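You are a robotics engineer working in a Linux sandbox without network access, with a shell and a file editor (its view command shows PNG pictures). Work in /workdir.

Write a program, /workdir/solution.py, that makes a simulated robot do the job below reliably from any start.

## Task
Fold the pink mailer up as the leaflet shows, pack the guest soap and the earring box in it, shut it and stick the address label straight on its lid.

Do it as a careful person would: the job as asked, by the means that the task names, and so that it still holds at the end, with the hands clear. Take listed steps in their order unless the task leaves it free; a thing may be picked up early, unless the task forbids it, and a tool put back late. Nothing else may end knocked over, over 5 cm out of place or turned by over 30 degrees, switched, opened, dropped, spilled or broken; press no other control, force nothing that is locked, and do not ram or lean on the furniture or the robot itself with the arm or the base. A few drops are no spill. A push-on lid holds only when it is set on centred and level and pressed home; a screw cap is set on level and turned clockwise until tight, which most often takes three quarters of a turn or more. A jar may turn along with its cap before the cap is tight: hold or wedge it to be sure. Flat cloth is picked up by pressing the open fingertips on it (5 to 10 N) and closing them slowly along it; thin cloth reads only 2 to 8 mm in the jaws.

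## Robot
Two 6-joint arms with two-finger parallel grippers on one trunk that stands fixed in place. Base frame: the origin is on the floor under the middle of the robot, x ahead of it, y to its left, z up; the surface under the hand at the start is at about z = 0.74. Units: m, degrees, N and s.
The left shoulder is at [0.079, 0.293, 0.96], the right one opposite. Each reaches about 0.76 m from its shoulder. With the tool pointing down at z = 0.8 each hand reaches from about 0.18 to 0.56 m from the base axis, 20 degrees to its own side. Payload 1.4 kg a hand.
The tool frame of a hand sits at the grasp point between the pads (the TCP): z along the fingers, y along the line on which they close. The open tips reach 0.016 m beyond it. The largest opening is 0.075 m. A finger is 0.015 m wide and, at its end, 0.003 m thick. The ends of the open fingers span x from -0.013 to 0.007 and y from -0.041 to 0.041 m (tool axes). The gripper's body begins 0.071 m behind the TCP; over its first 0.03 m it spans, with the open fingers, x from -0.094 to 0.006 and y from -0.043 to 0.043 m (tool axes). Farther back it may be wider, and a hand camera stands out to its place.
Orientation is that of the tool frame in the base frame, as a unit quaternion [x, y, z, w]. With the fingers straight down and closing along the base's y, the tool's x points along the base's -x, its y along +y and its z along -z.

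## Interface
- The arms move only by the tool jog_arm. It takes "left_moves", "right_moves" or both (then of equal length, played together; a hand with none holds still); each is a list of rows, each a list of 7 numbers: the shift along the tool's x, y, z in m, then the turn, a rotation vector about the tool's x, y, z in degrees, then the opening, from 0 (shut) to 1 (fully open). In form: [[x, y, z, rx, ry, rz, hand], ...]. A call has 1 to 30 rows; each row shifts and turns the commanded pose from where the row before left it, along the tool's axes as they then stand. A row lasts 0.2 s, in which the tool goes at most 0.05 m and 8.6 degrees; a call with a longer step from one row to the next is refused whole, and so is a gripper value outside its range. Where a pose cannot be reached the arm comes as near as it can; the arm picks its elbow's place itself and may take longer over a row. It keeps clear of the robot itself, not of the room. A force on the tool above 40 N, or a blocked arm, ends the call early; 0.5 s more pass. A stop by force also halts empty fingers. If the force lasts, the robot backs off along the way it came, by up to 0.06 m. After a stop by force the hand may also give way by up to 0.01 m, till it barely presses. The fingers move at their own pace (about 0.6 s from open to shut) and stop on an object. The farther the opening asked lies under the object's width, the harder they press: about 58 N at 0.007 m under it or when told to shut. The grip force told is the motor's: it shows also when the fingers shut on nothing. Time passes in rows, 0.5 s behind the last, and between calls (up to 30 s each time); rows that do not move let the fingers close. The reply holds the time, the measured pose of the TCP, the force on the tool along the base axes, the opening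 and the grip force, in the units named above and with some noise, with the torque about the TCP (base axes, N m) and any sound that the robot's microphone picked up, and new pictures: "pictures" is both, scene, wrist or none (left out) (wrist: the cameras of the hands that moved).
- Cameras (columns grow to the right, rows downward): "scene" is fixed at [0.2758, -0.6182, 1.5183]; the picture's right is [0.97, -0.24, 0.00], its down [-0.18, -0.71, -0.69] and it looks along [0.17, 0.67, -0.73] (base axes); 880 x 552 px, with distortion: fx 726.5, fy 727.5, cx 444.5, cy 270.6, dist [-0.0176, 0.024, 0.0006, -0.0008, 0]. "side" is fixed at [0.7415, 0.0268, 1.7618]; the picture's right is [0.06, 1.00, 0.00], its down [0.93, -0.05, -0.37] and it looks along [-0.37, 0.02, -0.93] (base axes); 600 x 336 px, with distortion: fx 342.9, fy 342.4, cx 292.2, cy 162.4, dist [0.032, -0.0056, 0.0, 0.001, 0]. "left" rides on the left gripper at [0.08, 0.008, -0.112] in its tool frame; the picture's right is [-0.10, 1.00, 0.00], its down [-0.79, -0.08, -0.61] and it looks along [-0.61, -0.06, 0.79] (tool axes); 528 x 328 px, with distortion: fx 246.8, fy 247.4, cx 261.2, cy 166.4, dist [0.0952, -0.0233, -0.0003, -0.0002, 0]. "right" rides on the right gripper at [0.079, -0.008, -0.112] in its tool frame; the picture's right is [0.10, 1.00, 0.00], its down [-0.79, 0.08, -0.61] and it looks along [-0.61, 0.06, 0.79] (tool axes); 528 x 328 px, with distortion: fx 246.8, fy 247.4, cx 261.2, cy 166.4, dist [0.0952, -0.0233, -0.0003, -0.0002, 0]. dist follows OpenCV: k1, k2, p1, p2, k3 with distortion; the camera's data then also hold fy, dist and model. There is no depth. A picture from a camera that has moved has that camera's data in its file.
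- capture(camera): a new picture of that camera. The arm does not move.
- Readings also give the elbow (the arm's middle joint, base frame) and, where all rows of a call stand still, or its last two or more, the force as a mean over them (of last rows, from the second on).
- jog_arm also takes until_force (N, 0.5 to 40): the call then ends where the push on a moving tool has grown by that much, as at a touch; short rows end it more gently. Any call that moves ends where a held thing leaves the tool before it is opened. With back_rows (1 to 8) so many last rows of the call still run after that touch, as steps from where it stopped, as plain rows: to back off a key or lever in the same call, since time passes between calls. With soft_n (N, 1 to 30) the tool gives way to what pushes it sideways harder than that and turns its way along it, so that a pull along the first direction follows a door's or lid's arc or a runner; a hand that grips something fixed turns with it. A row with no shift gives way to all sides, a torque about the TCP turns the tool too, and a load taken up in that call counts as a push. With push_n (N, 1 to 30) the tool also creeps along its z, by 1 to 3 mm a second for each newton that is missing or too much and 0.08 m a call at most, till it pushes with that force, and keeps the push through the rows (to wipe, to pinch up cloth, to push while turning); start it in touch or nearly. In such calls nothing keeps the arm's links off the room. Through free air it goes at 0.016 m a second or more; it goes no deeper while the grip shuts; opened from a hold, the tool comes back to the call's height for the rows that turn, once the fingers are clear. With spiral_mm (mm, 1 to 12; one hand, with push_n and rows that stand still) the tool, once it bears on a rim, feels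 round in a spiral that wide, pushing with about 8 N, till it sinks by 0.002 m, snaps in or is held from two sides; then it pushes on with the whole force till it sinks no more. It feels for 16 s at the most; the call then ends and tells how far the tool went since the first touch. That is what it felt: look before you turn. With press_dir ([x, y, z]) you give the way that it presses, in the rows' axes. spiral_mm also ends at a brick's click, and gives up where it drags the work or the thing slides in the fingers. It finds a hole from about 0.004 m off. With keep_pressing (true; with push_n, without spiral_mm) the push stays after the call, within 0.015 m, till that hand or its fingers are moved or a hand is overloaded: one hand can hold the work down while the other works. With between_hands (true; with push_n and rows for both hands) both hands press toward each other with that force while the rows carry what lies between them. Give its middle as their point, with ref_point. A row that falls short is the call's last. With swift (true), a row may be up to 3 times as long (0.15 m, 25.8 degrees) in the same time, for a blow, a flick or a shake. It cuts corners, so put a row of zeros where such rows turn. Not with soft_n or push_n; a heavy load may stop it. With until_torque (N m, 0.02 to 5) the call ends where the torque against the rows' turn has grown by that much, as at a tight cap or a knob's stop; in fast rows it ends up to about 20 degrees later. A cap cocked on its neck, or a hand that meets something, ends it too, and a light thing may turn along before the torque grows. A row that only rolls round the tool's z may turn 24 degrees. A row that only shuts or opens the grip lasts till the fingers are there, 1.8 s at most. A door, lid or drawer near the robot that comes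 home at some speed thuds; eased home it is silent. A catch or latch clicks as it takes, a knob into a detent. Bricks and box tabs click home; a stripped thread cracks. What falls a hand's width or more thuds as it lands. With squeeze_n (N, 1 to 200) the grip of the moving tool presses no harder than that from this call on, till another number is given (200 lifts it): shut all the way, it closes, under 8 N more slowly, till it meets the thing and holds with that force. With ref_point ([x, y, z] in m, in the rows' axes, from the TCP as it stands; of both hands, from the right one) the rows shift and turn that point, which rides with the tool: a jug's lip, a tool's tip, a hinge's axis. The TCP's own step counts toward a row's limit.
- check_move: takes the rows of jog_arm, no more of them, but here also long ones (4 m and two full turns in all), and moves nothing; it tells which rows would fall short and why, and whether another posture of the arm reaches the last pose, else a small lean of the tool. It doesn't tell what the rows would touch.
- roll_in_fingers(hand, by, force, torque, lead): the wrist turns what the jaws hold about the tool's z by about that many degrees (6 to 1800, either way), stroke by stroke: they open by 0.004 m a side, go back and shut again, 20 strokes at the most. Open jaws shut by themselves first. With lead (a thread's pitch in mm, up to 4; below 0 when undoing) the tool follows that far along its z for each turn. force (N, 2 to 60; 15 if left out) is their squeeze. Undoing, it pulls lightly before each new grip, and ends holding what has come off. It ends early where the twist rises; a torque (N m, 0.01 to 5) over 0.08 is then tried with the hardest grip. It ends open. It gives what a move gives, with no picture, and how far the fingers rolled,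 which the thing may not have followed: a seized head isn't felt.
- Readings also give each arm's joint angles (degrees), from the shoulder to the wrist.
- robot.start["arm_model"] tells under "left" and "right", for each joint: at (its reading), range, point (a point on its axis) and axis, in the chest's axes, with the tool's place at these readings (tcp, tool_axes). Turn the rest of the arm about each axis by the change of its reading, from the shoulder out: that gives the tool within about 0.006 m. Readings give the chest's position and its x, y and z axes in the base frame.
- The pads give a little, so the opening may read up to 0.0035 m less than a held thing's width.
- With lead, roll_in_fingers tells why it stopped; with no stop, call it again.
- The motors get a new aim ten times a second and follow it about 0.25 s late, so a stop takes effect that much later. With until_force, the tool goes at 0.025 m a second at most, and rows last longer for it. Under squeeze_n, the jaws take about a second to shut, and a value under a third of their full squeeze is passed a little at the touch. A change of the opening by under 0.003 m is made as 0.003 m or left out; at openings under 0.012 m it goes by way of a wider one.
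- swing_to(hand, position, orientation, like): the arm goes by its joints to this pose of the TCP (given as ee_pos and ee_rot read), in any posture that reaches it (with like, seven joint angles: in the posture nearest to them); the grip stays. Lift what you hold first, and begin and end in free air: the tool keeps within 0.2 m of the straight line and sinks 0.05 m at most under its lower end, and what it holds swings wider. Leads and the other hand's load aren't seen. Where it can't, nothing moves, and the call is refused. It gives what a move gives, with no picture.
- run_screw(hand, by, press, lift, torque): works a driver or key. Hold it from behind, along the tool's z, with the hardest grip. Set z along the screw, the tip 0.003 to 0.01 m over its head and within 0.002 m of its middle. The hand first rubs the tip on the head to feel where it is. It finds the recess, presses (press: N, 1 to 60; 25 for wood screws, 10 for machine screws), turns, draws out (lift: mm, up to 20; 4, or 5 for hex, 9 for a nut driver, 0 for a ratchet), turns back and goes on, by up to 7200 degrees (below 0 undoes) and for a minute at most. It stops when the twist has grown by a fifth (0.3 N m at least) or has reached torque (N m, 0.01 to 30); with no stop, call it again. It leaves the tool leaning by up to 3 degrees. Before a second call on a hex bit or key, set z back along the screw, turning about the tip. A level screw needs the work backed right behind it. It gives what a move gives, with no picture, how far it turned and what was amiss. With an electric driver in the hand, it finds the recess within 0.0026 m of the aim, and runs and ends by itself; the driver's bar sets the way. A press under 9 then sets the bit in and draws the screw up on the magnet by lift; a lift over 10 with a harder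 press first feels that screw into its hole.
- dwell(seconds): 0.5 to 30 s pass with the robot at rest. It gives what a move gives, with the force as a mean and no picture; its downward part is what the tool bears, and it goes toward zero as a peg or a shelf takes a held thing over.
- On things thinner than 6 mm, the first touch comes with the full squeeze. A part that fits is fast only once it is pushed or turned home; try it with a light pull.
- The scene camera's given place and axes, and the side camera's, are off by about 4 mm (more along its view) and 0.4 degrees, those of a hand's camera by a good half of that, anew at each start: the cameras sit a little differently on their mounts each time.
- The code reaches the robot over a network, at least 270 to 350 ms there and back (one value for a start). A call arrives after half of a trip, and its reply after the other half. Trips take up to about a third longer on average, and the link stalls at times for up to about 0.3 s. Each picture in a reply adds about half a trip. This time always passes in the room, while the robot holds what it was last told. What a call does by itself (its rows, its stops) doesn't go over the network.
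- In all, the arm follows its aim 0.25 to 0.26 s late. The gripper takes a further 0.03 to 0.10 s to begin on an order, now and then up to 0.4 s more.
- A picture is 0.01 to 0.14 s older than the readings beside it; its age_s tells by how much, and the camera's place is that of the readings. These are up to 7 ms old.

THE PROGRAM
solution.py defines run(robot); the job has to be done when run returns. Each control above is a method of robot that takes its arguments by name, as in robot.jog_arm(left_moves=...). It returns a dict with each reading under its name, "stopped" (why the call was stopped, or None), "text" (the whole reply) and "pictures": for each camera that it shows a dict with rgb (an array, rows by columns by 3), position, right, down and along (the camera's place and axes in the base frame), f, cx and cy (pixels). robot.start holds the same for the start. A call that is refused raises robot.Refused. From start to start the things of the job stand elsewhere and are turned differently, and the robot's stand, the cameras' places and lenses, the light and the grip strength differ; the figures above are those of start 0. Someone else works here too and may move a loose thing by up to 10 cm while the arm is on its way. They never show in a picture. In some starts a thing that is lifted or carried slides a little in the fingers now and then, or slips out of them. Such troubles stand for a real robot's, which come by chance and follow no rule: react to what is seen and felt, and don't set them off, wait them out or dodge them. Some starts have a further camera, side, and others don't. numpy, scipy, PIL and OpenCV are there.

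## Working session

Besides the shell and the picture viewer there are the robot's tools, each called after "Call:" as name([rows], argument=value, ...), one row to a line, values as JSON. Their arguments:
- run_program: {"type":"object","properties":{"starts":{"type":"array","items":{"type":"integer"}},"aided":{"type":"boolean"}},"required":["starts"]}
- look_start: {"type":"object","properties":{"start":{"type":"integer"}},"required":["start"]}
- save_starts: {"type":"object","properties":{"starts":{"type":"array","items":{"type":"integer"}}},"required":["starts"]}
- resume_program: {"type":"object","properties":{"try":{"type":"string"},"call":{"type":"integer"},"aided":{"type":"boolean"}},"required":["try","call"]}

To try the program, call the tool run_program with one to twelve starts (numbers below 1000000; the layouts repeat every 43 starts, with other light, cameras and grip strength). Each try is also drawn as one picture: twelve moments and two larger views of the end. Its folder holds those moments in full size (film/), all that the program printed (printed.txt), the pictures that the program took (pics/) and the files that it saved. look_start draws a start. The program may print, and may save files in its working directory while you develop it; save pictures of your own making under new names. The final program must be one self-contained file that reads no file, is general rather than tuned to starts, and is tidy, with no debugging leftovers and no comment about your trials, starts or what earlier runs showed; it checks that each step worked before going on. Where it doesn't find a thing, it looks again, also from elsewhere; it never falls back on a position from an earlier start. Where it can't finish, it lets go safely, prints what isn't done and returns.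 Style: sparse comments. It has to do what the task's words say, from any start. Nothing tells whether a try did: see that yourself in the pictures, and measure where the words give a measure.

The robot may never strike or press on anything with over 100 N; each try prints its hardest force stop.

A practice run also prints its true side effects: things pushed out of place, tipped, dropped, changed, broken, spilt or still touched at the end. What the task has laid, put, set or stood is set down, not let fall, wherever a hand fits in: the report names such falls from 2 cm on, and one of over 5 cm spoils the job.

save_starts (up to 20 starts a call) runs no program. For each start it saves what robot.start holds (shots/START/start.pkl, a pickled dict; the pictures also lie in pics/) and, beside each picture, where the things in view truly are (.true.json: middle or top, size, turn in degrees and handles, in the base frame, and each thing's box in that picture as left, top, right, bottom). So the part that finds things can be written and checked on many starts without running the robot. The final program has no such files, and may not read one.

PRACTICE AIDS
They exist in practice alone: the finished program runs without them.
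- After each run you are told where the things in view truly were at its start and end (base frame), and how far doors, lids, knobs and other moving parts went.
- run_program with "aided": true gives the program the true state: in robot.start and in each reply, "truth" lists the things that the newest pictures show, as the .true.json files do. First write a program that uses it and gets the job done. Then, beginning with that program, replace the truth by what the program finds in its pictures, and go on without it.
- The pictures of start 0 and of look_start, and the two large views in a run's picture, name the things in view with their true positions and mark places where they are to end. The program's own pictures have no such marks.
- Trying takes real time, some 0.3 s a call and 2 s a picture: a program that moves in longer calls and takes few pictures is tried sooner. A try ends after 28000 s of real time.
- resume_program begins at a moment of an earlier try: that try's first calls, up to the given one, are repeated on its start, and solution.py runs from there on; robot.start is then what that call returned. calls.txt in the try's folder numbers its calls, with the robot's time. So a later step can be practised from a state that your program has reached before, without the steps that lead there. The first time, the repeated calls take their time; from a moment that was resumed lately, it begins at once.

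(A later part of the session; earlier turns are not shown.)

```bash
cd /workdir; cat dev/core.py
```

```text
import re

import cv2
import numpy as np
from scipy.ndimage import map_coordinates
from scipy.spatial.transform import Rotation

# Lengths are in mm and angles in degrees. The mailer's frame has its origin on the table under
# the middle of the base, X to the right and Y toward the lid.
HANDS = ("left", "right")
OTHER = {"left": "right", "right": "left"}
SIDE = {"left": -1, "right": 1}
TABLE = 740.0
X, Y, Z = np.eye(3)
OPEN = 75.0
CARD = 3.0


class Trouble(Exception):
    pass


class Unreachable(Trouble):
    pass


class Blocked(Trouble):
    pass


def vec(*v):
    return np.array(v, float)


def unit(v):
    return np.asarray(v, float) / np.linalg.norm(v)


def sin(a):
    return np.sin(np.radians(a))


def cos(a):
    return np.cos(np.radians(a))


def wrap(a, period=360.0):
    return (a + period / 2) % period - period / 2


def rot(v):
    return cv2.Rodrigues(np.radians(np.asarray(v, float)))[0]


def rotvec(R):
    return np.degrees(cv2.Rodrigues(R)[0].ravel())


def pose(p=(0, 0, 0), R=None):
    T = np.eye(4)
    T[:3, 3] = p
    if R is not None:
        T[:3, :3] = R
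    return T


def inv(T):
    return pose(-T[:3, :3].T @ T[:3, 3], T[:3, :3].T)


def at(T, P):
    return np.asarray(P, float) @ T[:3, :3].T + T[:3, 3]


def about(point, v):
    R = rot(v)
    return pose(point - R @ point, R)


def nudge(x):
    return pose(x[:3], rot(x[3:]))


def offset(T):
    return np.r_[T[:3, 3], rotvec(T[:3, :3])]


def blend(A, B, s):
    R = A[:3, :3] @ rot(s * rotvec(A[:3, :3].T @ B[:3, :3]))
    return pose(A[:3, 3] + s * (B[:3, 3] - A[:3, 3]), R)


def flat_pose(x, y, yaw):
    return pose((x, y, TABLE), rot((0, 0, yaw)))


def yaw_of(T):
    return np.degrees(np.arctan2(T[1, 0], T[0, 0]))


def carried(T):
    """Turns a small shift and turn in T's frame into the same motion in T's parent frame."""
    R = T[:3, :3]
    A = np.zeros((6, 6))
    A[:3, :3] = A[3:, 3:] = R
    A[:3, 3:] = np.cross(T[:3, 3], R.T).T * np.pi / 180
    return A


# ---------------------------------------------------------------- the blank

def make_panels():
    def mirrored(half):
        return half + [(-x, y) for x, y in half[::-1] if x]

    def strip(a, b, ya, yb):
        return [(a, -ya), (b, -yb), (b, yb), (a, ya)]

    panels = {
        "base": (None, None, None, strip(-93.3, 93.3, 51.5, 51.5)),
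        "front": ("base", (0, -51.5), -X, mirrored(
            [(0, -102), (7, -105), (10, -112), (90, -112), (90, -51.5)])),
        "back": ("base", (0, 51.5), X, mirrored([(90, 51.5), (90, 112.4)])),
        "lid": ("back", (0, 112.4), X, mirrored([(82.1, 112.4), (82.1, 212.1)])),
        "tuck": ("lid", (0, 212.1), X, mirrored([(79, 212.1), (79, 250), (74, 262), (62, 267)])),
    }
    ear = [(90, 54), (135, 54), (139, 58), (139, 94), (114, 109), (90, 110)]
    wing = [(82.1, 113), (100, 118), (120, 133), (135, 158), (135, 188), (82.1, 205)]
    for hand, s in SIDE.items():
        for name, parent, x, shape in (
                ("front ear", "front", 90, [(a, -b) for a, b in ear[::-1]]),
                ("back ear", "back", 90, ear),
                ("wing", "lid", 82.1, wing),
                ("wall", "base", 93.3, strip(93.3, 154.3, 52, 52)),
                ("top", hand + " wall", 154.3, strip(154.3, 161.1, 50, 50)),
                ("inner", hand + " top", 161.1, strip(161.1, 221, 48, 46))):
            panels[f"{hand} {name}"] = (parent, (s * x, 0), -s * Y, [(s * a, b) for a, b in shape[::s]])
    return panels


PANELS = make_panels()


def panel_poses(angles):
    T = {}
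    for name, (parent, point, axis, _) in PANELS.items():
        if parent is None:
            T[name] = np.eye(4)
        else:
            T[name] = T[parent] @ about(vec(*point, CARD / 2), axis * angles.get(name, 0.0))
    return T


def panel_rim(shape, step=4.0, trim=3.0):
    P = np.c_[shape, np.full(len(shape), CARD)]
    rim = []
    for a, b in zip(P, np.roll(P, -1, 0)):
        t = unit(b - a)
        rim += [(a + t * s, t, np.cross(t, Z)) for s in np.arange(trim, np.linalg.norm(b - a) - trim + 1, step)]
    return np.array(rim)


def blank_outline():
    shapes = [np.array(panel[3], np.float32) for panel in PANELS.values()]
    rim, owner = [], []
    for name, panel in PANELS.items():
        for point in panel_rim(panel[3]):
            if all(cv2.pointPolygonTest(s, tuple((point[0] + 5 * point[2])[:2]), False) < 0 for s in shapes):
                rim.append(point)
                owner.append(name)
    return np.array(rim), np.array(owner)


OUTLINE, OWNER = blank_outline()

# Silhouette of an open finger (tool frame): its outer edge, then the far edge of its inner face.
FINGER_EDGES = ([(7, 55.3, -38), (7, 49.3, -24), (7, 43.9, -10), (7, 41.7, 4), (7, 40.5, 10)],
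                [(-7.8, 37.5, 12), (-18.2, 37.5, 0), (-27, 37.5, -14), (-37.5, 37.5, -30)])
FINGER_END = (5.4, 38.7, 16)
TIP = vec(-1, 0, 16)


# ---------------------------------------------------------------- pictures

class View:
    def __init__(self, picture):
        self.rgb = np.ascontiguousarray(picture["rgb"])
        axes = np.stack([picture["right"], picture["down"], picture["along"]], 1)
        self.T = pose(1000 * np.asarray(picture["position"]), Rotation.from_matrix(axes).as_matrix())
        self.focal = vec(picture["f"], picture.get("fy", picture["f"]))
        self.centre = vec(picture["cx"], picture["cy"])
        self.dist = list(picture.get("dist", [0.0] * 5))
        self.log = np.log(cv2.GaussianBlur(self.rgb.astype(np.float32), (0, 0), 0.7) + 12)
        self.light = self.log.mean(2)
        self.pink = self.log[..., 2] - self.log[..., 1]
        self.dark = np.percentile(self.light, 80) - 0.65

    def pixels(self, P):
        """Projects points given in the camera's frame."""
        z = np.maximum(P[..., 2], 1e-3)
        x, y = P[..., 0] / z, P[..., 1] / z
        k1, k2, p1, p2, k3 = self.dist
        r2 = np.minimum(x * x + y * y, 2.2)
        g = 1 + r2 * (k1 + r2 * (k2 + r2 * k3))
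        u = np.stack([x * g + 2 * p1 * x * y + p2 * (r2 + 2 * x * x),
                      y * g + 2 * p2 * x * y + p1 * (r2 + 2 * y * y)], -1)
        return np.clip(u * self.focal + self.centre, -1e4, 1e4)

    def project(self, P):
        return self.pixels(at(inv(self.T), P))

    def sample(self, image, u):
        return map_coordinates(image, [u[..., 1], u[..., 0]], order=1, cval=np.nan)

    def from_above(self, image, grid):
        u = self.project(grid).astype(np.float32)
        return cv2.remap(image, u[..., 0], u[..., 1], cv2.INTER_LINEAR, borderValue=(np.nan,) * 4)

    def edges(self, T, rim, reach, fingers=False):
        """Seeks the edge across each rim point (place, tangent, outward). T leads to the camera's frame."""
        Q = at(T, rim[:, 0])
        u = self.pixels(Q)
        n = (self.pixels(at(T, rim[:, 0] + rim[:, 1])) - u)[:, ::-1] * (1, -1)
        n *= np.sign(((self.pixels(at(T, rim[:, 0] + rim[:, 2])) - u) * n).sum(1))[:, None]
        n /= np.linalg.norm(n, axis=1)[:, None] + 1e-9
        s = np.arange(-reach - 2, reach + 2.01, 0.5)
        line = u[:, None] + n[:, None] * s[:, None]
        light = self.sample(self.light, line)
        if fingers:
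            level = np.exp(light)
            drop = (level[:, 8:] - level[:, :-8]) / 250 * (light[:, :-8] < self.dark)
        else:
            pink = self.sample(self.pink, line)
            drop = (pink[:, :-8] - pink[:, 8:]) * (np.minimum(light[:, :-8], light[:, 8:]) > self.dark)
        drop = np.nan_to_num(drop)
        peak = drop.max(1)
        near = abs(np.arange(drop.shape[1]) - drop.argmax(1)[:, None]) < 7
        w = np.clip(drop - 0.6 * peak[:, None], 0, None) * near
        miss = w @ s[4:-4] / (w.sum(1) + 1e-9)
        slope = np.stack([((self.pixels(at(nudge(e * 0.05), Q)) - u) * n).sum(1) / 0.05 for e in np.eye(6)], 1)
        return miss, slope, (peak > 0.17) & (abs(miss) < reach - 0.6)

    def fit(self, T, rim, reaches, spread, fingers=False):
        """Refines T. Returns it, its information matrix in the camera's frame and the points that agree."""
        prior = np.diag(1 / np.asarray(spread, float) ** 2) if np.ndim(spread) == 1 else spread
        T0 = T
        for reach in reaches:
            miss, slope, found = self.edges(T, rim, reach, fingers)
            gone = offset(T @ inv(T0))
            x = np.zeros(6)
            for _ in range(6):
                w = found / (1 + ((miss - slope @ x) / max(reach / 5, 0.5)) ** 2) / max(reach / 4, 1) ** 2
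                info = slope.T @ (slope * w[:, None])
                x = np.linalg.solve(info + prior, slope.T @ (w * miss) - prior @ gone)
            T = nudge(x) @ T
        return T, info, found & (abs(miss - slope @ x) < 1.2)


def finger_rim():
    rim = []
    for edge, outward in zip(FINGER_EDGES, (Y, -Y)):
        edge = np.array(edge, float)
        for a, b in zip(edge[:-1], edge[1:]):
            rim += [(a + s * (b - a), unit(b - a), outward) for s in (0.2, 0.5, 0.8)]
    rim = np.array(rim + [(FINGER_END, Y, Z)] * 3)
    return np.concatenate([rim, rim * (1, -1, 1)])


FINGERS = finger_rim()


# ---------------------------------------------------------------- arms

class Arm:
    JOINTS = [0, 1, 3, 4, 5, 6]
    STIFFNESS = vec(270, 400, 300, 17, 14, 9)

    def __init__(self, model, chest):
        pick = lambda key: np.array(model[key], float)[self.JOINTS]
        self.home, self.limits = pick("at"), pick("range")
        self.points = at(chest, 1000 * pick("point"))
        self.axes = np.array([chest[:3, :3] @ unit(a) for a in pick("axis")])
        axes = Rotation.from_matrix(np.array(model["tool_axes"]).T).as_matrix()
        self.tool = chest @ pose(1000 * np.array(model["tcp"]), axes)
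        self.error = np.zeros(6)
        self.mount = np.eye(4)

    def chain(self, q):
        T, points, axes = np.eye(4), [], []
        for p, a, turn in zip(self.points, self.axes, q - self.home):
            points.append(at(T, p))
            axes.append(T[:3, :3] @ a)
            T = T @ about(p, a * turn)
        return T @ self.tool, np.array(points), np.array(axes)

    def forward(self, q):
        return self.chain(q)[0]

    def guess(self, T):
        wrist = at(T, (-43, 0, -167))[:2] - self.points[0, :2]
        heading = np.degrees(np.arctan2(wrist[1], wrist[0]))
        roll = wrap(np.degrees(np.arctan2(-T[1, 0], -T[0, 0])) - heading)
        sense = np.sign(self.axes[0, 2])
        return vec(sense * heading, 35, 80, 50, 90, -sense * np.clip(roll, -110, 110))

    def solve(self, T, near=None):
        for q in ([] if near is None else [near]) + [self.guess(T)]:
            for _ in range(30):
                C, points, axes = self.chain(q)
                e = np.r_[T[:3, 3] - C[:3, 3], 3 * rotvec(T[:3, :3] @ C[:3, :3].T)]
                if e @ e < 0.003:
                    return q
                J = np.c_[np.radians(np.cross(axes, C[:3, 3] - points)), 3 * axes].T
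                dq = np.linalg.solve(J.T @ J + 0.002 * np.eye(6), J.T @ e)
                q = np.clip(q + dq * min(1, 25 / abs(dq).max()), self.limits[:, 0] - 6, self.limits[:, 1] + 6)
        raise Unreachable("a pose is out of reach")

    def joints_for(self, T, near=None, margin=0.5):
        """The joint readings at which the tool truly is at T."""
        q = self.solve(T, near) - self.error
        if (q < self.limits[:, 0] + margin).any() or (q > self.limits[:, 1] - margin).any():
            raise Unreachable("a pose lies beyond a joint's range")
        return q

    def strain(self, q, force, tip):
        """How far the soft joints' aim has to lead for the tool's tip to push with that force."""
        T, points, axes = self.chain(q + self.error)
        return np.degrees(np.cross(axes, at(T, tip) - points) @ force / 1000 / self.STIFFNESS)

    def truly(self, q, reading):
        return self.forward(q + self.error) @ inv(self.forward(q)) @ reading


class Calibration:
    """Finds each arm's joint errors and camera seat from its pictures of the blank and of its own fingers."""

    def __init__(self, arms):
        self.arms = arms
        self.seat = {h: (np.diag([1 / 2.3 ** 2] * 3 + [1 / 0.3 ** 2] * 3), np.zeros(6)) for h in HANDS}
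        self.sights, self.places, self.priors = [], [], []

    def new_place(self, M, spread):
        self.places.append(M)
        self.priors.append((M, 1 / np.asarray(spread, float) ** 2))

    def add_fingers(self, hand, view, reading):
        T0 = inv(view.T) @ reading
        T, info, good = view.fit(T0, FINGERS, (9, 5, 3), [2.3] * 3 + [0.3] * 3, fingers=True)
        if good.sum() > 20:
            H, b = self.seat[hand]
            self.seat[hand] = (H + info / 8, b + info / 8 @ offset(T0 @ inv(T)))

    def add(self, hand, q, given, T, info):
        floor = carried(pose((0, 0, 130)))
        floor = floor @ np.diag([0.6 ** 2] * 3 + [0.2 ** 2] * 3) @ floor.T
        weight = np.linalg.inv(np.linalg.inv(info / 6 + 1e-6 * np.eye(6)) + floor)
        self.sights.append((hand, q, given, T, weight, len(self.places) - 1))

    def solve(self):
        size = 25 + 3 * len(self.places)
        for turn_no in range(4):
            H, b = np.zeros((size, size)), np.zeros(size)
            for k, hand in enumerate(HANDS):
                arm, (seat, pull) = self.arms[hand], self.seat[hand]
                joints, mount = slice(12 * k, 12 * k + 6), slice(12 * k + 6, 12 * k + 12)
                H[joints, joints] = np.diag(1 / vec(1, 2, 2.5, 3, 3, 3) ** 2)
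                b[joints] = -H[joints, joints] @ arm.error
                H[mount, mount] = seat
                b[mount] = pull - seat @ offset(arm.mount)
            H[24, 24] = 1 / 1.5 ** 2
            b[24] = (TABLE - self.places[0][2, 3]) * H[24, 24]
            for i, (M, (M0, weight)) in enumerate(zip(self.places, self.priors)):
                place = slice(25 + 3 * i, 28 + 3 * i)
                H[place, place] = np.diag(weight)
                b[place] = weight * offset(inv(M) @ M0)[[0, 1, 5]]
            self.misfit = []
            for hand, q, given, T, weight, i in self.sights:
                arm, k = self.arms[hand], HANDS.index(hand)
                C = arm.truly(q, given) @ arm.mount
                _, points, axes = arm.chain(q + arm.error)
                local = carried(inv(C))
                J = np.zeros((6, size))
                J[:, 12 * k:12 * k + 6] = local @ np.c_[np.radians(np.cross(points, axes)), axes].T
                J[:, 12 * k + 6:12 * k + 12] = np.eye(6)
                J[:, [25 + 3 * i, 26 + 3 * i, 27 + 3 * i, 24]] = -carried(inv(C) @ self.places[i])[:, [0, 1, 5, 2]]
                e = offset(inv(C) @ self.places[i] @ inv(T))
                self.misfit.append(e @ weight @ e)
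                if turn_no > 1:
                    weight = weight / (1 + self.misfit[-1] / 25)
                H += J.T @ weight @ J
                b += J.T @ weight @ e
            x = np.linalg.solve(H, b)
            for k, hand in enumerate(HANDS):
                self.arms[hand].error = self.arms[hand].error + x[12 * k:12 * k + 6]
                self.arms[hand].mount = self.arms[hand].mount @ nudge(x[12 * k + 6:12 * k + 12])
            for i, (dx, dy, turn) in enumerate(x[25:].reshape(-1, 3)):
                self.places[i] = self.places[i] @ nudge(vec(dx, dy, x[24], 0, 0, turn))
        self.covariance = np.linalg.inv(H)
        return self.places[-1]


def table_grid(centre, half, cell, height):
    x = np.arange(-half, half + cell / 2, cell)
    gx, gy = np.meshgrid(centre[0] + x, centre[1] + x)
    return np.stack([gx, gy, np.full_like(gx, TABLE + height)], -1)


def card_evidence(view, grid):
    """Per cell of the grid: +1 on pink card, -1 on anything else that is lit, 0 where hidden or unseen."""
    red = view.log[..., 0] - view.log[..., 1]
    card = (view.pink > -0.07) & (red > 0.13)
    image = np.where(view.light > view.dark, np.where(card, 1, -1), 0).astype(np.float32)
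    return np.nan_to_num(view.from_above(image, grid))


def match_blank(evidence, grid, yaws):
    cell = grid[0, 1, 0] - grid[0, 0, 0]
    half = int(300 / cell)
    padded = np.pad(evidence, half).astype(np.float32)
    best = (-np.inf,)
    for yaw in yaws:
        mask = np.zeros((2 * half + 1,) * 2, np.uint8)
        R = rot((0, 0, yaw))[:2, :2]
        for panel in PANELS.values():
            corners = np.array(panel[3]) @ R.T / cell + half
            cv2.fillPoly(mask, [np.round(16 * corners).astype(np.int32)], 1, shift=4)
        ring = cv2.dilate(mask, np.ones((int(40 / cell) | 1,) * 2, np.uint8))
        score = cv2.matchTemplate(padded, 2.0 * mask.astype(np.float32) - ring, cv2.TM_CCORR) / ring.sum()
        j, i = np.unravel_index(score.argmax(), score.shape)
        if score[j, i] > best[0]:
            best = (score[j, i], flat_pose(*grid[j, i, :2], yaw))
    return best


# ---------------------------------------------------------------- moving

def facing(point, body):
    """Tool axes with the fingers along point and the gripper's body, opposite its camera, toward body."""
    z = unit(point)
    x = unit(z * (z @ body) - body)
    return np.c_[x, np.cross(z, x), z]


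def leaning(*tilts):
    """The fingers' direction: down, tilted by each (direction, angle)."""
    return unit(sum((np.asarray(d) * sin(a) / cos(a) for d, a in tilts), -Z))


def finger_tip(R, side, gap, x=-1.0):
    """The end of the inner face of the finger that lies toward side."""
    return vec(x, np.sign(R[:, 1] @ side) * gap / 2, 16)


def placed(M, p, R, tip=TIP):
    return M @ pose(np.asarray(p, float) - R @ tip, R)


class Rig:
    def __init__(self, robot):
        self.robot = robot
        self.reply = robot.start
        axes = Rotation.from_matrix(np.array(self.reply["chest axes"]).T).as_matrix()
        chest = pose(1000 * np.array(self.reply["chest position"]), axes)
        self.arms = {h: Arm(self.reply["arm_model"][h], chest) for h in HANDS}
        self.aim = {h: self.reading(h) for h in HANDS}
        self.gap = {h: OPEN for h in HANDS}
        self.adrift = set()

    def reading(self, hand):
        return pose(1000 * np.array(self.reply[hand + "_ee_pos"]),
                    Rotation.from_quat(self.reply[hand + "_ee_rot"]).as_matrix())

    def joints(self, hand):
        return np.array(self.reply[hand + "_joint angles"], float)[Arm.JOINTS]

    def width(self, hand):
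        return 1000 * self.reply[hand + "_width"]

    def tool(self, hand):
        return self.arms[hand].truly(self.joints(hand), self.reading(hand))

    def command(self, hand, T, force=(0, 0, 0), tip=TIP):
        arm = self.arms[hand]
        q = arm.joints_for(T, self.joints(hand))
        return arm.forward(q + arm.strain(q, force, tip))

    def reaches(self, hand, *poses):
        try:
            return all(self.arms[hand].joints_for(T, margin=3) is not None for T in poses)
        except Unreachable:
            return False

    def eased(self, hand, T, most=40):
        """T, with the fingers leaning away from the shoulder as far as is needed to reach it."""
        tip = at(T, TIP)
        outward = unit((tip - self.arms[hand].points[0]) * (1, 1, 0))
        for lean in range(0, most + 1, 4):
            leant = about(tip, np.cross(outward, Z) * lean) @ T
            if self.reaches(hand, leant):
                return leant
        raise Unreachable("a place is out of reach")

    def play(self, paths, gaps=None, rest=0, pictures="none", **options):
        """Runs rows of commanded poses. Returns False if a held thing left the fingers on the way."""
        gaps = gaps or {}
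        paths = {h: list(paths.get(h) or [self.aim[h]]) for h in HANDS if h in paths or h in gaps}
        count = max(len(p) for p in [*paths.values(), *map(np.atleast_1d, gaps.values())]) + rest
        pad = lambda items: list(items) + [items[-1]] * (count - len(items))
        paths = {h: pad(p) for h, p in paths.items()}
        gaps = {h: pad(np.atleast_1d(gaps.get(h, self.gap[h]))) for h in paths}
        done, kept = 0, True
        while done < count:
            part, rows = {}, {}
            for h, path in paths.items():
                part[h] = [self.aim[h]]
                for T in path[done:done + 30]:
                    d = offset(inv(part[h][-1]) @ T)
                    share = min(1, 49 / (np.linalg.norm(d[:3]) + 1e-9), 8.5 / (np.linalg.norm(d[3:]) + 1e-9))
                    part[h].append(part[h][-1] @ nudge(share * d))
                steps = [offset(inv(a) @ b) / (1000, 1000, 1000, 1, 1, 1) for a, b in zip(part[h], part[h][1:])]
                rows[h + "_moves"] = [[*map(float, s), float(np.clip(g / OPEN, 0, 1))]
                                      for s, g in zip(steps, gaps[h][done:])]
            row = min(count - done, 30)
            self.reply = self.robot.jog_arm(**rows, pictures=pictures if done + row == count else "none", **options)
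            why = self.reply["stopped"] or "".join(str(v) for k, v in self.reply.items() if "out of reach" in k)
            named = re.search(r"row (\d+)", why)
            row = min(row, int(named.group(1))) if named else row
            done += row
            for h in paths:
                self.gap[h] = gaps[h][done - 1]
                self.aim[h] = self.reading(h) if why else part[h][row]
            if why:
                self.adrift |= set(HANDS)
                kept = False
                if "left the tool" not in why:
                    raise Blocked(why)
        return kept

    def settle(self):
        """After a stop the commanded pose is known only roughly; a swing in free air sets it anew."""
        for hand in sorted(self.adrift):
            T = self.aim[hand]
            try:
                self.reply = self.robot.swing_to(
                    hand=hand, position=list(T[:3, 3] / 1000), like=list(self.reply[hand + "_joint angles"]),
                    orientation=list(Rotation.from_matrix(T[:3, :3]).as_quat()))
            except self.robot.Refused:
                continue
            self.adrift.discard(hand)

    def line(self, hand, commands, step=35.0, turn=8.0, start=None):
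        path, last = [], self.aim[hand] if start is None else start
        for T in commands:
            d = offset(inv(last) @ T)
            n = max(1, int(np.ceil(max(np.linalg.norm(d[:3]) / step, np.linalg.norm(d[3:]) / turn) - 1e-6)))
            path += [blend(last, T, (i + 1) / n) for i in range(n)]
            last = T
        return path

    def route(self, hand, poses, step=35.0, turn=8.0, start=None):
        return self.line(hand, [self.command(hand, T) for T in poses], step, turn, start)

    def move(self, hand, poses, gap=None, step=35.0, **options):
        return self.play({hand: self.route(hand, poses, step)}, None if gap is None else {hand: gap}, **options)

    def swing(self, hand, T, start=None):
        """Rows to T on which the tool goes straight and the wrist rolls the way that its range allows."""
        arm = self.arms[hand]
        start = self.aim[hand] if start is None else start
        a, b = arm.solve(start, self.joints(hand)), arm.joints_for(T)
        end = arm.forward(b)
        for n in range(1, 80):
            d = offset(inv(start) @ end)
            if n < max(np.linalg.norm(d[:3]) / 45, np.linalg.norm(d[3:]) / 8.3):
                continue
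            path = [start] + [arm.forward(a + (b - a) * (i + 1) / n) for i in range(n)]
            for i, P in enumerate(path[1:]):
                P[2, 3] = max(P[2, 3], start[2, 3] + (end[2, 3] - start[2, 3]) * (i + 1) / n - 3)
            steps = np.array([offset(inv(p) @ q) for p, q in zip(path, path[1:])])
            if np.linalg.norm(steps[:, :3], axis=1).max() < 48 and np.linalg.norm(steps[:, 3:], axis=1).max() < 8.5:
                return path[1:]
        raise Unreachable("no way to a pose")

    def rise(self, hand, height, step=30.0):
        lack = height - at(self.tool(hand), TIP)[2]
        return self.route(hand, [self.eased(hand, pose(Z * lack) @ self.tool(hand))], step) if lack > 8 else []

    def cross(self, hand, T, height, step=30.0, start=None):
        """Rows across at a clear height and down to T."""
        above = self.eased(hand, pose(Z * max(0, height - at(T, TIP)[2])) @ T)
        path = self.swing(hand, above, start)
        return path if np.allclose(above, T) else path + self.route(hand, [T], step, start=path[-1])

    def view(self, camera):
        picture = self.reply.get("pictures", {}).get(camera)
        return View(picture if picture is not None else self.robot.capture(camera=camera)["pictures"][camera])

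    def camera(self, hand, view):
        return self.arms[hand].truly(self.joints(hand), view.T) @ self.arms[hand].mount
```

```bash
cd /workdir; cat dev/job.py; cat dev/first.py; cat solution.py
```

```text
from core import *


def flat_rim(angles):
    T = panel_poses(angles)
    return OUTLINE[[T[name][2, 2] > 0.9999 for name in OWNER]]


class Stroke:
    """Rows for one hand, laid out in the mailer's frame as the path of one fingertip."""

    def __init__(self, rig, hand, R, side=(0, 0, 0), gap=0.0):
        self.rig, self.hand = rig, hand
        self.finger = np.sign(np.round(R[:, 1] @ side, 3))
        self.p, self.R, self.gap, self.force = None, R, gap, np.zeros(3)
        self.path, self.gaps, self.forces = [], [], []
        self.floor = 0.0

    def tip(self, R, gap):
        return vec(np.clip(-1 - 30 * R[2, 0], -5, 4.5), self.finger * gap / 2, 16)

    def pose(self, p, R, gap):
        return placed(self.rig.M, p + self.floor * Z, R, self.tip(R, gap))

    def add(self, rows):
        self.path += rows
        self.gaps += [self.gap] * len(rows)
        self.forces += [self.force] * len(rows)
        return self

    def arrive(self, p, height=90, step=25.0):
        gap, self.gap, self.p = self.gap, self.rig.gap[self.hand], np.asarray(p, float)
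        self.add(self.rig.rise(self.hand, TABLE + height, step))
        self.gap = gap
        start = self.path[-1] if self.path else None
        return self.add(self.rig.cross(self.hand, self.pose(p, self.R, gap), TABLE + height, step, start))

    def to(self, p=None, R=None, gap=None, force=(0, 0, 0), step=12.0, rows=1):
        p = self.p if p is None else np.asarray(p, float)
        R, gap = self.R if R is None else R, self.gap if gap is None else gap
        p0, R0, gap0, force0, turn = self.p, self.R, self.gap, self.force, rotvec(R @ self.R.T)
        sizes = np.linalg.norm(p - p0) / step, np.linalg.norm(turn) / 7, abs(gap - gap0) / 20, rows
        arm = self.rig.arms[self.hand]
        bend = arm.joints_for(self.pose(p, R, gap)) - arm.joints_for(self.pose(p0, R0, gap0))
        count = int(np.ceil(max(*sizes, abs(bend[:4]).max() / max(4, step / 3)) - 1e-6))
        for s in np.arange(1, count + 1) / count:
            self.p, self.R = p0 + s * (p - p0), rot(s * turn) @ R0
            self.gap, self.force = gap0 + s * (gap - gap0), force0 + s * (force - force0)
            T = self.rig.command(self.hand, self.pose(self.p, self.R, self.gap),
                                 self.rig.M[:3, :3] @ self.force, self.tip(self.R, self.gap))
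            self.add(self.rig.line(self.hand, [T], 45, 8.4, self.path[-1] if self.path else None))
        return self

    def reached(self):
        return at(inv(self.rig.M) @ self.rig.tool(self.hand), self.tip(self.R, self.gap)) - self.floor * Z

    def touched(self, height):
        """Takes heights from here on from the surface that the fingertip presses on."""
        error = self.reached()[2] - height
        self.floor, self.p = self.floor + error, self.p - error * Z

    def stay(self):
        """Goes on from where the fingertip now is."""
        self.p = self.reached() * (1, 1, 0) + self.p * Z

    def by(self, d, **how):
        return self.to(self.p + d, **how)

    def wait(self, rows):
        return self.to(force=self.force, rows=rows)


class Crease:
    """A crease of the flat blank, and the upright plane in which its flap is folded."""

    def __init__(self, origin, inward, length):
        self.origin, self.inward, self.length = vec(*origin, 0), inward, length

    def point(self, u, z):
        return self.origin + u * self.inward + z * Z

    def along(self, angle):
        return Z * sin(angle) - self.inward * cos(angle)

    def arc(self, angle, radius):
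        return self.origin + Z * CARD / 2 + radius * self.along(angle)

    def tilted(self, R, tilt):
        return rot(np.cross(self.inward, Z) * tilt) @ R


def upright(body, lean):
    return facing(leaning((body, lean)), body)


class Job(Rig):
    def __init__(self, robot):
        super().__init__(robot)
        self.calibration = Calibration(self.arms)
        self.angles = {}
        self.M = None

    def find_blank(self):
        view = self.view("scene")
        grid = table_grid((430, 0), 400, 8, CARD)
        _, M = match_blank(card_evidence(view, grid), grid, range(0, 360, 6))
        T, _, _ = view.fit(inv(view.T) @ M, OUTLINE, (12, 7, 4, 3), [30] * 3 + [2] * 3)
        M = view.T @ T
        ray = M[:3, 3] - view.T[:3, 3]
        self.M = flat_pose(*(M[:3, 3] + ray * (TABLE - M[2, 3]) / ray[2] / 2)[:2], yaw_of(M))
        self.calibration.new_place(self.M, (7, 7, 0.6))

    def sight(self, hand, rough=False):
        """Adds a hand's picture of the flat parts of the blank to the calibration."""
        view = self.view(hand)
        given = view.T
        if self.width(hand) > OPEN - 1:
            self.calibration.add_fingers(hand, view, self.reading(hand))
        view.T, M, rim = self.camera(hand, view), self.M, flat_rim(self.angles)
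        if rough:
            grid = table_grid(M[:2, 3], 330, 5, CARD)
            _, M = match_blank(card_evidence(view, grid), grid, yaw_of(M) + np.arange(-12, 13, 3))
        reaches = (22, 14, 8, 5, 3, 3) if rough else (12, 7, 4, 3)
        T, info, good = view.fit(inv(view.T) @ M, rim, reaches, [25] * 3 + [5] * 3)
        if good.sum() > 40:
            self.calibration.add(hand, self.joints(hand), given, T, info)

    def calibrate(self):
        for k, (p, lean, body) in enumerate((
                ((170, -40, 170), [], (-0.8, 0.6)),
                ((175, 40, 110), [(-X, 15)], (-1, -0.4)),
                ((120, -110, 110), [(-X, 30)], (0, 1)),
                ((175, -20, 100), [(Y, 30)], (-1, 0.1)))):
            paths = {}
            for h, s in SIDE.items():
                flip = vec(s, 1, 1)
                R = facing(leaning(*lean) * flip, vec(*body, 0) * flip)
                paths[h] = self.cross(h, self.eased(h, placed(flat_pose(*self.M[:2, 3], -90), p * flip, R)), TABLE + 100)
            self.play(paths, rest=1, pictures="wrist")
            for h in HANDS:
                self.sight(h, rough=k == 0)
            self.M = self.calibration.solve()

    def locate(self):
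        pass

    def run(self, *strokes, **options):
        paths = {s.hand: s.path for s in strokes}
        gaps = {s.hand: [self.gap[s.hand]] + s.gaps for s in strokes}
        for s in strokes:
            s.path, s.gaps, s.forces = [], [], []
        return self.play(paths, gaps, **options)

    def here(self, hand):
        """A stroke that begins where the hand is."""
        T = inv(self.M) @ self.tool(hand)
        stroke = Stroke(self, hand, T[:3, :3], gap=self.gap[hand])
        stroke.p = stroke.reached()
        return stroke

    def pin(self, hand, p, force=9, height=90, lean=25, tilt=8, heading=0, above=14):
        """Shut fingers, leaning away from the other hand, that press on the card."""
        inward = -SIDE[hand] * X
        R = facing(leaning((inward, lean), (Y, tilt)), inward * cos(heading) + Y * sin(heading))
        R = self.M[:3, :3].T @ self.eased(hand, placed(self.M, (*p, CARD), R))[:3, :3]
        stroke = Stroke(self, hand, R).arrive((*p, above), height)
        return stroke.to((*p, CARD), step=6).to(force=-Z * force, rows=2)

    def aside(self, hand, height=100):
        s, square = SIDE[hand], inv(self.M) @ flat_pose(*self.M[:2, 3], -90)
        T = self.eased(hand, placed(self.M @ square, (s * 210, -40, 140), upright(unit((-s, 1, 0)), 10)))
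        return Stroke(self, hand, self.M[:3, :3].T @ T[:3, :3], gap=OPEN).arrive(at(square, (s * 210, -40, 140)), height)

    def clear(self):
        for hand in HANDS:
            rise = TABLE + 110 - at(self.tool(hand), TIP)[2]
            if rise > 8:
                self.move(hand, [self.eased(hand, pose(Z * rise) @ self.tool(hand))])
        self.run(*map(self.aside, HANDS), pictures="wrist")
        self.settle()

    def stance(self, hand, crease, body, lean, *keys):
        """Tool axes for work on a crease: leaning along it no more than it takes to reach the keys (u, z, tilt)."""
        for lean in range(lean, 40, 3):
            R = upright(body, lean)
            if self.reaches(hand, *(placed(self.M, crease.point(u, z), crease.tilted(R, tilt)) for u, z, tilt in keys)):
                return R
        raise Unreachable("a flap is out of reach")

    def catch(self, hand, crease, R, pin, push=6):
        """Sets one fingertip on the table and lets it slide up against a flat flap's cut edge."""
        length = crease.length
        stroke = Stroke(self, hand, crease.tilted(R, 4), -crease.inward, OPEN)
        stroke.arrive(crease.point(-length - 6, 10), 70).to(crease.point(-length - 6, -2), force=-7 * Z, step=5)
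        self.run(stroke.wait(1))
        stroke.touched(0)
        stroke.to(crease.point(-length, 0), force=push * crease.inward - 7 * Z, rows=2)
        stroke.to(force=push * crease.inward - Z, rows=5)
        self.brace(pin, stroke)
        return stroke

    def brace(self, pin, stroke, share=0.6):
        """Lets the pinning hand lean against the stroke's push, row by row."""
        for force in stroke.forces[len(pin.path):]:
            pin.to(force=pin.force * Z - share * force * (1, 1, 0), rows=1, step=200)

    def carry(self, stroke, pin, crease, R, keys):
        """Takes a flap through the keys: angle, radius less its length, tilt, opening, thrust along it, push across it."""
        for angle, short, tilt, gap, thrust, push in keys:
            force = push * crease.along(angle + 90) - thrust * crease.along(angle)
            stroke.to(crease.arc(angle, crease.length - short) - Z, crease.tilted(R, tilt), gap, force, step=18)
        self.brace(pin, stroke)

    def let_up(self, stroke, pin, crease):
        for angle in range(155, 60, -20):
            stroke.to(crease.arc(angle, crease.length - 8), step=20)
        stroke.to(crease.arc(70, crease.length + 25), step=20)
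        self.brace(pin, stroke)
        self.run(stroke, pin, pictures="wrist")

    def fold_back_ear(self, hand, thrust=10):
        s = SIDE[hand]
        crease = Crease((s * 90, 76), -s * X, 49)
        R = self.stance(hand, crease, Y, 3, (30, 50, 0), (60, 5, 20))
        pin = self.pin(OTHER[hand], (-s * 46, 82), 20, lean=30)
        self.run(pin, self.aside(hand), pictures="wrist")
        self.locate()
        pin.stay()
        if self.angles.get(hand + " back ear", 0) < 12:
            stroke = self.catch(hand, crease, R, pin)
            self.carry(stroke, pin, crease, R, [(angle, 0, 4, OPEN, share * thrust, 1)
                                                for angle, share in ((8, 0.8), (20, 1), (35, 1), (50, 0.8))])
            self.carry(stroke, pin, crease, R, ((68, 0, 6, 55, 5, 2), (88, 4, 12, 35, 3, 2)))
        else:
            stroke = Stroke(self, hand, crease.tilted(R, 20), -crease.inward, 35).arrive(crease.point(-58, 4), 70)
            self.carry(stroke, pin, crease, R, [(angle, short, 20, 35, 0, 1) for angle, short in ((4, 4), (20, 7), (45, 10), (68, 10), (88, 10))])
        self.run(stroke, pin, pictures="wrist")
        self.carry(stroke, pin, crease, R, [(angle, 10, 20, 25, 0, push) for angle, push in ((108, 2), (130, 3), (150, 3), (172, 9))])
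        self.run(stroke, pin, pictures="wrist")
        self.let_up(stroke, pin, crease)

    def fold_front(self, hand, thrust=11):
        s = SIDE[hand]
        whole, R = Crease((s * 55, 51.5), Y, 163.5), upright(-s * X, 10)
        pin = self.pin(OTHER[hand], (-s * 5, 76), 20, lean=32, tilt=-10, heading=60)
        self.run(pin, self.aside(hand), pictures="wrist")
        self.locate()
        pin.stay()
        stroke = self.catch(hand, whole, R, pin)
        self.carry(stroke, pin, whole, R, [(angle, 0, 4, OPEN, share * thrust, 1) for angle, share in
                                           ((3, 0.8), (8, 1), (14, 1), (21, 0.9), (28, 0.7), (35, 0.6))])
        self.run(stroke, pin, pictures="wrist")
        stroke.to(whole.arc(30, 166), step=20).to(whole.arc(20, 176), step=20)
        crease, R = Crease((s * 32, -51.5), Y, 60.5), upright(-s * X, 28)
        stroke.to(crease.point(-72, 10), crease.tilted(R, 22), 45, step=15).to(crease.point(-44, 10))
        self.brace(pin, stroke)
        self.run(stroke, pin, pictures="wrist")
        pin = self.pin(OTHER[hand], (-s * 12, 21), 22, 35, lean=35, tilt=-6, heading=45, above=24)
        self.run(pin, pictures="wrist")
        pin.stay()
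        push = 3
        for angle in (35, 55, 72, 90, 108, 126, 144, 160, 172):
            self.carry(stroke, pin, crease, R, [(angle, 10, 21, max(25, 52 - angle / 3), 0, push)])
            self.run(stroke, pin, pictures="wrist" if angle in (90, 172) else "none")
            self.locate()
            pin.stay()
            push = np.clip(push + 0.5 + 0.3 * (stroke.p - stroke.reached()) @ crease.along(angle + 90), 2, 22)
            self.robot.say("   lag", stroke.p - stroke.reached(), "push", round(push, 1))
        self.run(stroke.to(force=-Z * (push + 10), rows=2))
        self.let_up(stroke, pin, crease)

    def lift_side(self, hand, thrust=6):
        s = SIDE[hand]
        crease = Crease((s * 157.7, 24), -s * X, 63.3)
        R = self.stance(hand, crease, Y, 0, (20, 60, 0))
        pin = self.pin(OTHER[hand], (-s * 50, 20), 15)
        self.run(pin, self.aside(hand), pictures="wrist")
        self.locate()
        pin.stay()
        stroke = self.catch(hand, crease, R, pin)
        self.carry(stroke, pin, crease, R, [(angle, 0, 4, OPEN, thrust * (1 - angle / 150), 1) for angle in (8, 18, 30, 44, 58, 70)])
        self.run(stroke, pin, pictures="wrist")
        stroke.to(crease.arc(70, crease.length + 20), rows=2)
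        self.brace(pin, stroke)
        self.run(stroke, pin, pictures="wrist")

    def fold_front_ear(self, hand):
        s = SIDE[hand]
        self.run(self.pin(OTHER[hand], (-s * 48, 20), 20, lean=27, above=22), self.aside(hand), pictures="wrist")
        self.locate()
        lean = max(0.0, 58 * cos(self.angles.get("front", 88)))
        key = lambda x, y, z, tilt, gap: ((s * x, y, z), rot(X * tilt) @ upright(-s * X, 28), gap)
        way = [key(126, -85 - lean, 16, 18, 0), key(134, -56, 16, 18, 0), key(130, -36, 17, 18, 0),
               key(118, -22, 22, 14, 42 + lean), key(97, -16, 26, 6, 42 + lean / 2), key(75, -22, 28, 0, 35),
               key(62, -34, 28, 0, 22)]
        stroke = Stroke(self, hand, way[0][1], Y).arrive(way[0][0])
        for k in way[1:]:
            stroke.to(*k)
        self.run(stroke.to(*key(58, -48, 28, 0, 4)).wait(1), pictures="wrist")
        for p, R, gap in way[:2:-1]:
            stroke.to(p, R, gap + 3, step=18)
        self.run(stroke.by(Z * 65, step=30), pictures="wrist")

    def take_back_ear(self, hand, angle, spot, lean):
        """Pinches a back ear at a spot (along the wall, off the wall) while the back wall stands at that angle."""
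        p = at(panel_poses({"back": angle})["back"], (SIDE[hand] * 88.5, 51.5 + spot[0], spot[1]))
        while lean < 20 and not self.reaches(hand, placed(self.M, p + 40 * Z, upright(Y, lean))):
            lean += 2
        stroke = Stroke(self, hand, upright(Y, lean), gap=36).arrive(p, 115)
        self.run(stroke.to(gap=0).wait(1), squeeze_n=200, pictures="wrist")
        return stroke, lean

    def turn_back(self, stroke, by):
        T = about(vec(0, 51.5, CARD / 2), X * by / 10)
        for _ in range(10):
            stroke.to(at(T, stroke.p), T[:3, :3] @ stroke.R, force=-3 * Z)

    def raise_back(self, hand):
        """Turns the back wall up by its ears, hand over hand; this hand ends holding it down."""
        first, lean = self.take_back_ear(OTHER[hand], 0, (34, 31), 0)
        angle = 56 - lean
        self.turn_back(first, angle)
        self.run(first, pictures="wrist")
        self.locate()
        second, _ = self.take_back_ear(hand, angle, (38, 27), 4)
        self.run(first.to(gap=36).wait(1).by(-45 * first.R[:, 2], step=25), pictures="wrist")
        self.turn_back(second, 91 - angle)
        self.run(second.to(force=-14 * Z, rows=2), self.aside(OTHER[hand]), pictures="wrist")
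        return second

    def roll_side(self, hand):
        """Scoops a side flap up, turns its inner wall over the ears and pinches its tab into the slot."""
        s = SIDE[hand]
        crease, R = Crease((s * 93.3, -2), -s * X, 61), upright(Y, 33)
        stroke = Stroke(self, hand, crease.tilted(R, 42), crease.inward).arrive(crease.point(-140, 8), 70)
        self.run(stroke, pictures="wrist")
        for u, z, tilt, gap in ((-118, 9, 42, 0), (-100, 20, 42, 0), (-82, 38, 42, 30), (-62, 57, 42, 58),
                                (-35, 74, 42, 66), (-5, 82, 42, 70), (22, 80, 42, 70), (42, 72, 40, 66)):
            stroke.to(crease.point(u, z), crease.tilted(R, tilt), gap)
        self.run(stroke, pictures="wrist")
        for u, z, tilt, gap in ((52, 55, 24, 61), (49, 36, 10, 54), (40, 22, 2, 44), (31, 14, 0, 35)):
            stroke.to(crease.point(u, z), crease.tilted(R, tilt), gap)
        self.run(stroke, pictures="wrist", squeeze_n=200)
        self.run(stroke.to(crease.point(4, 14), gap=0, rows=4).wait(2), pictures="wrist")
        return stroke

    def let_go(self, stroke, gap=30):
        self.run(stroke.to(gap=gap / 2).wait(1), pictures="wrist")
        self.run(stroke.to(gap=gap).by(-70 * stroke.R[:, 2], step=25), pictures="wrist")

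    def slide(self, way, force=7):
        """Two fingertips press on the blank and take it through the places in way."""
        moves = [inv(self.M) @ M for M in way]
        across = self.M[:3, :3].T @ rot(-Z * yaw_of(moves[-1]) / 2) @ -Y
        strokes = []
        for hand, s in SIDE.items():
            p = s * 88 * across + Z * CARD
            tips = [at(M, p) for M in way]
            far = max(tips, key=lambda t: np.linalg.norm((t - self.arms[hand].points[0])[:2]))
            R = facing(leaning((-s * across, 22)), -s * across)
            R = self.M[:3, :3].T @ self.eased(hand, pose(far + Z * 30, self.M[:3, :3] @ R))[:3, :3]
            strokes.append(Stroke(self, hand, R).arrive(p + Z * 12).to(p - Z * 3, force=-3 * Z, step=6).wait(1))
        self.run(*strokes)
        for stroke in strokes:
            stroke.touched(CARD)
            p, R = stroke.p * (1, 1, 0) + Z * CARD, stroke.R
            for T in moves:
                lead = 0.5 * force * unit(at(T, p) - stroke.p * (1, 1, 0) - Z * CARD + 1e-6)
                stroke.to(at(T, p), rot(Z * yaw_of(T) / 2) @ R, force=lead - force * Z, step=40)
        self.run(*strokes)
        for _ in range(2):
            lags = [(stroke.p - stroke.reached()) * (1, 1, 0) for stroke in strokes]
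            if max(map(np.linalg.norm, lags)) > 6:
                self.run(*(stroke.to(force=stroke.force + np.clip(0.3 * lag, -3, 3), rows=2)
                           for stroke, lag in zip(strokes, lags)))
        for stroke in strokes:
            stroke.to(stroke.reached() * (1, 1, 0) + Z * CARD, force=-force * Z, rows=2).to(rows=2).by(Z * 30, step=15)
        self.run(*strokes)
        self.M = way[-1]

    def bring(self, goal):
        for _ in range(6):
            turn = wrap(yaw_of(goal) - yaw_of(self.M))
            shift = goal[:3, 3] - self.M[:3, 3]
            if abs(turn) < 7 and np.linalg.norm(shift[:2]) < 20:
                return
            parts = max(1, np.ceil(abs(turn) / 68))
            count = int(max(abs(turn) / parts / 5, np.linalg.norm(shift) / 12, 2))
            self.slide([pose(self.M[:3, 3] + s * shift, rot(Z * s * turn / parts) @ self.M[:3, :3])
                        for s in np.arange(1, count + 1) / count])
            self.run(*map(self.aside, HANDS), pictures="wrist")
            self.locate()
from core import *
def attempt(j,f,*a,**k):
    try: f(*a,**k); return True
    except Trouble as e: j.robot.say('TROUBLE',f.__name__,a,e); j.clear()
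def first_half(j):
    A=lambda n:j.robot.A.get(n,0)
    def until(test,f,*a,n=2):
        for _ in range(n):
            if not test(): attempt(j,f,*a)
    attempt(j,j.bring,flat_pose(410,-25,-90))
    for h in HANDS: until(lambda:A(h+' top')>9,j.lift_side,h); j.clear()
    until(lambda:A('front')>55,j.fold_front,'left'); j.clear()
    for h in HANDS[::-1]: until(lambda:A(h+' back ear')>70,j.fold_back_ear,h,n=3); j.clear()
    if A('front')>55:
        for h in HANDS: until(lambda:A(h+' front ear')>70,j.fold_front_ear,h); j.clear()
    if A('right back ear')>60:
        j.raise_back('right'); j.locate(); j.roll_side('left'); j.robot.dwell(seconds=1)
import sys; sys.path.insert(0,'/workdir/dev')
from harness import *
from job import *
from first import *
RES=('025_start18',103)
class J(Aided,Job): pass
def script(j):
    j.locate()
    st=j.roll_side('left')
    if j.width('left')>11:
        j.run(st.to(R=rot(Y*-10)@st.R,rows=3).wait(1),pictures='wrist')
        j.run(st.to(R=rot(Y*10)@st.R,rows=3).wait(1),pictures='wrist')
    j.run(st.to(gap=14).wait(1),pictures='wrist')
    j.run(st.to(gap=30).wait(1),pictures='wrist')
    j.run(st.to(gap=0).wait(2).to(force=-10*Z,rows=2),pictures='wrist')
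    j.let_go(j.here('right'),20)
    j.run(j.aside('right'),pictures='both'); j.locate()
    st=j.roll_side('right')
    j.let_go(st); j.let_go(j.here('left'))
    j.clear(); j.robot.capture(camera='scene')
def run(robot): runjob(robot,J,script,RES)
```

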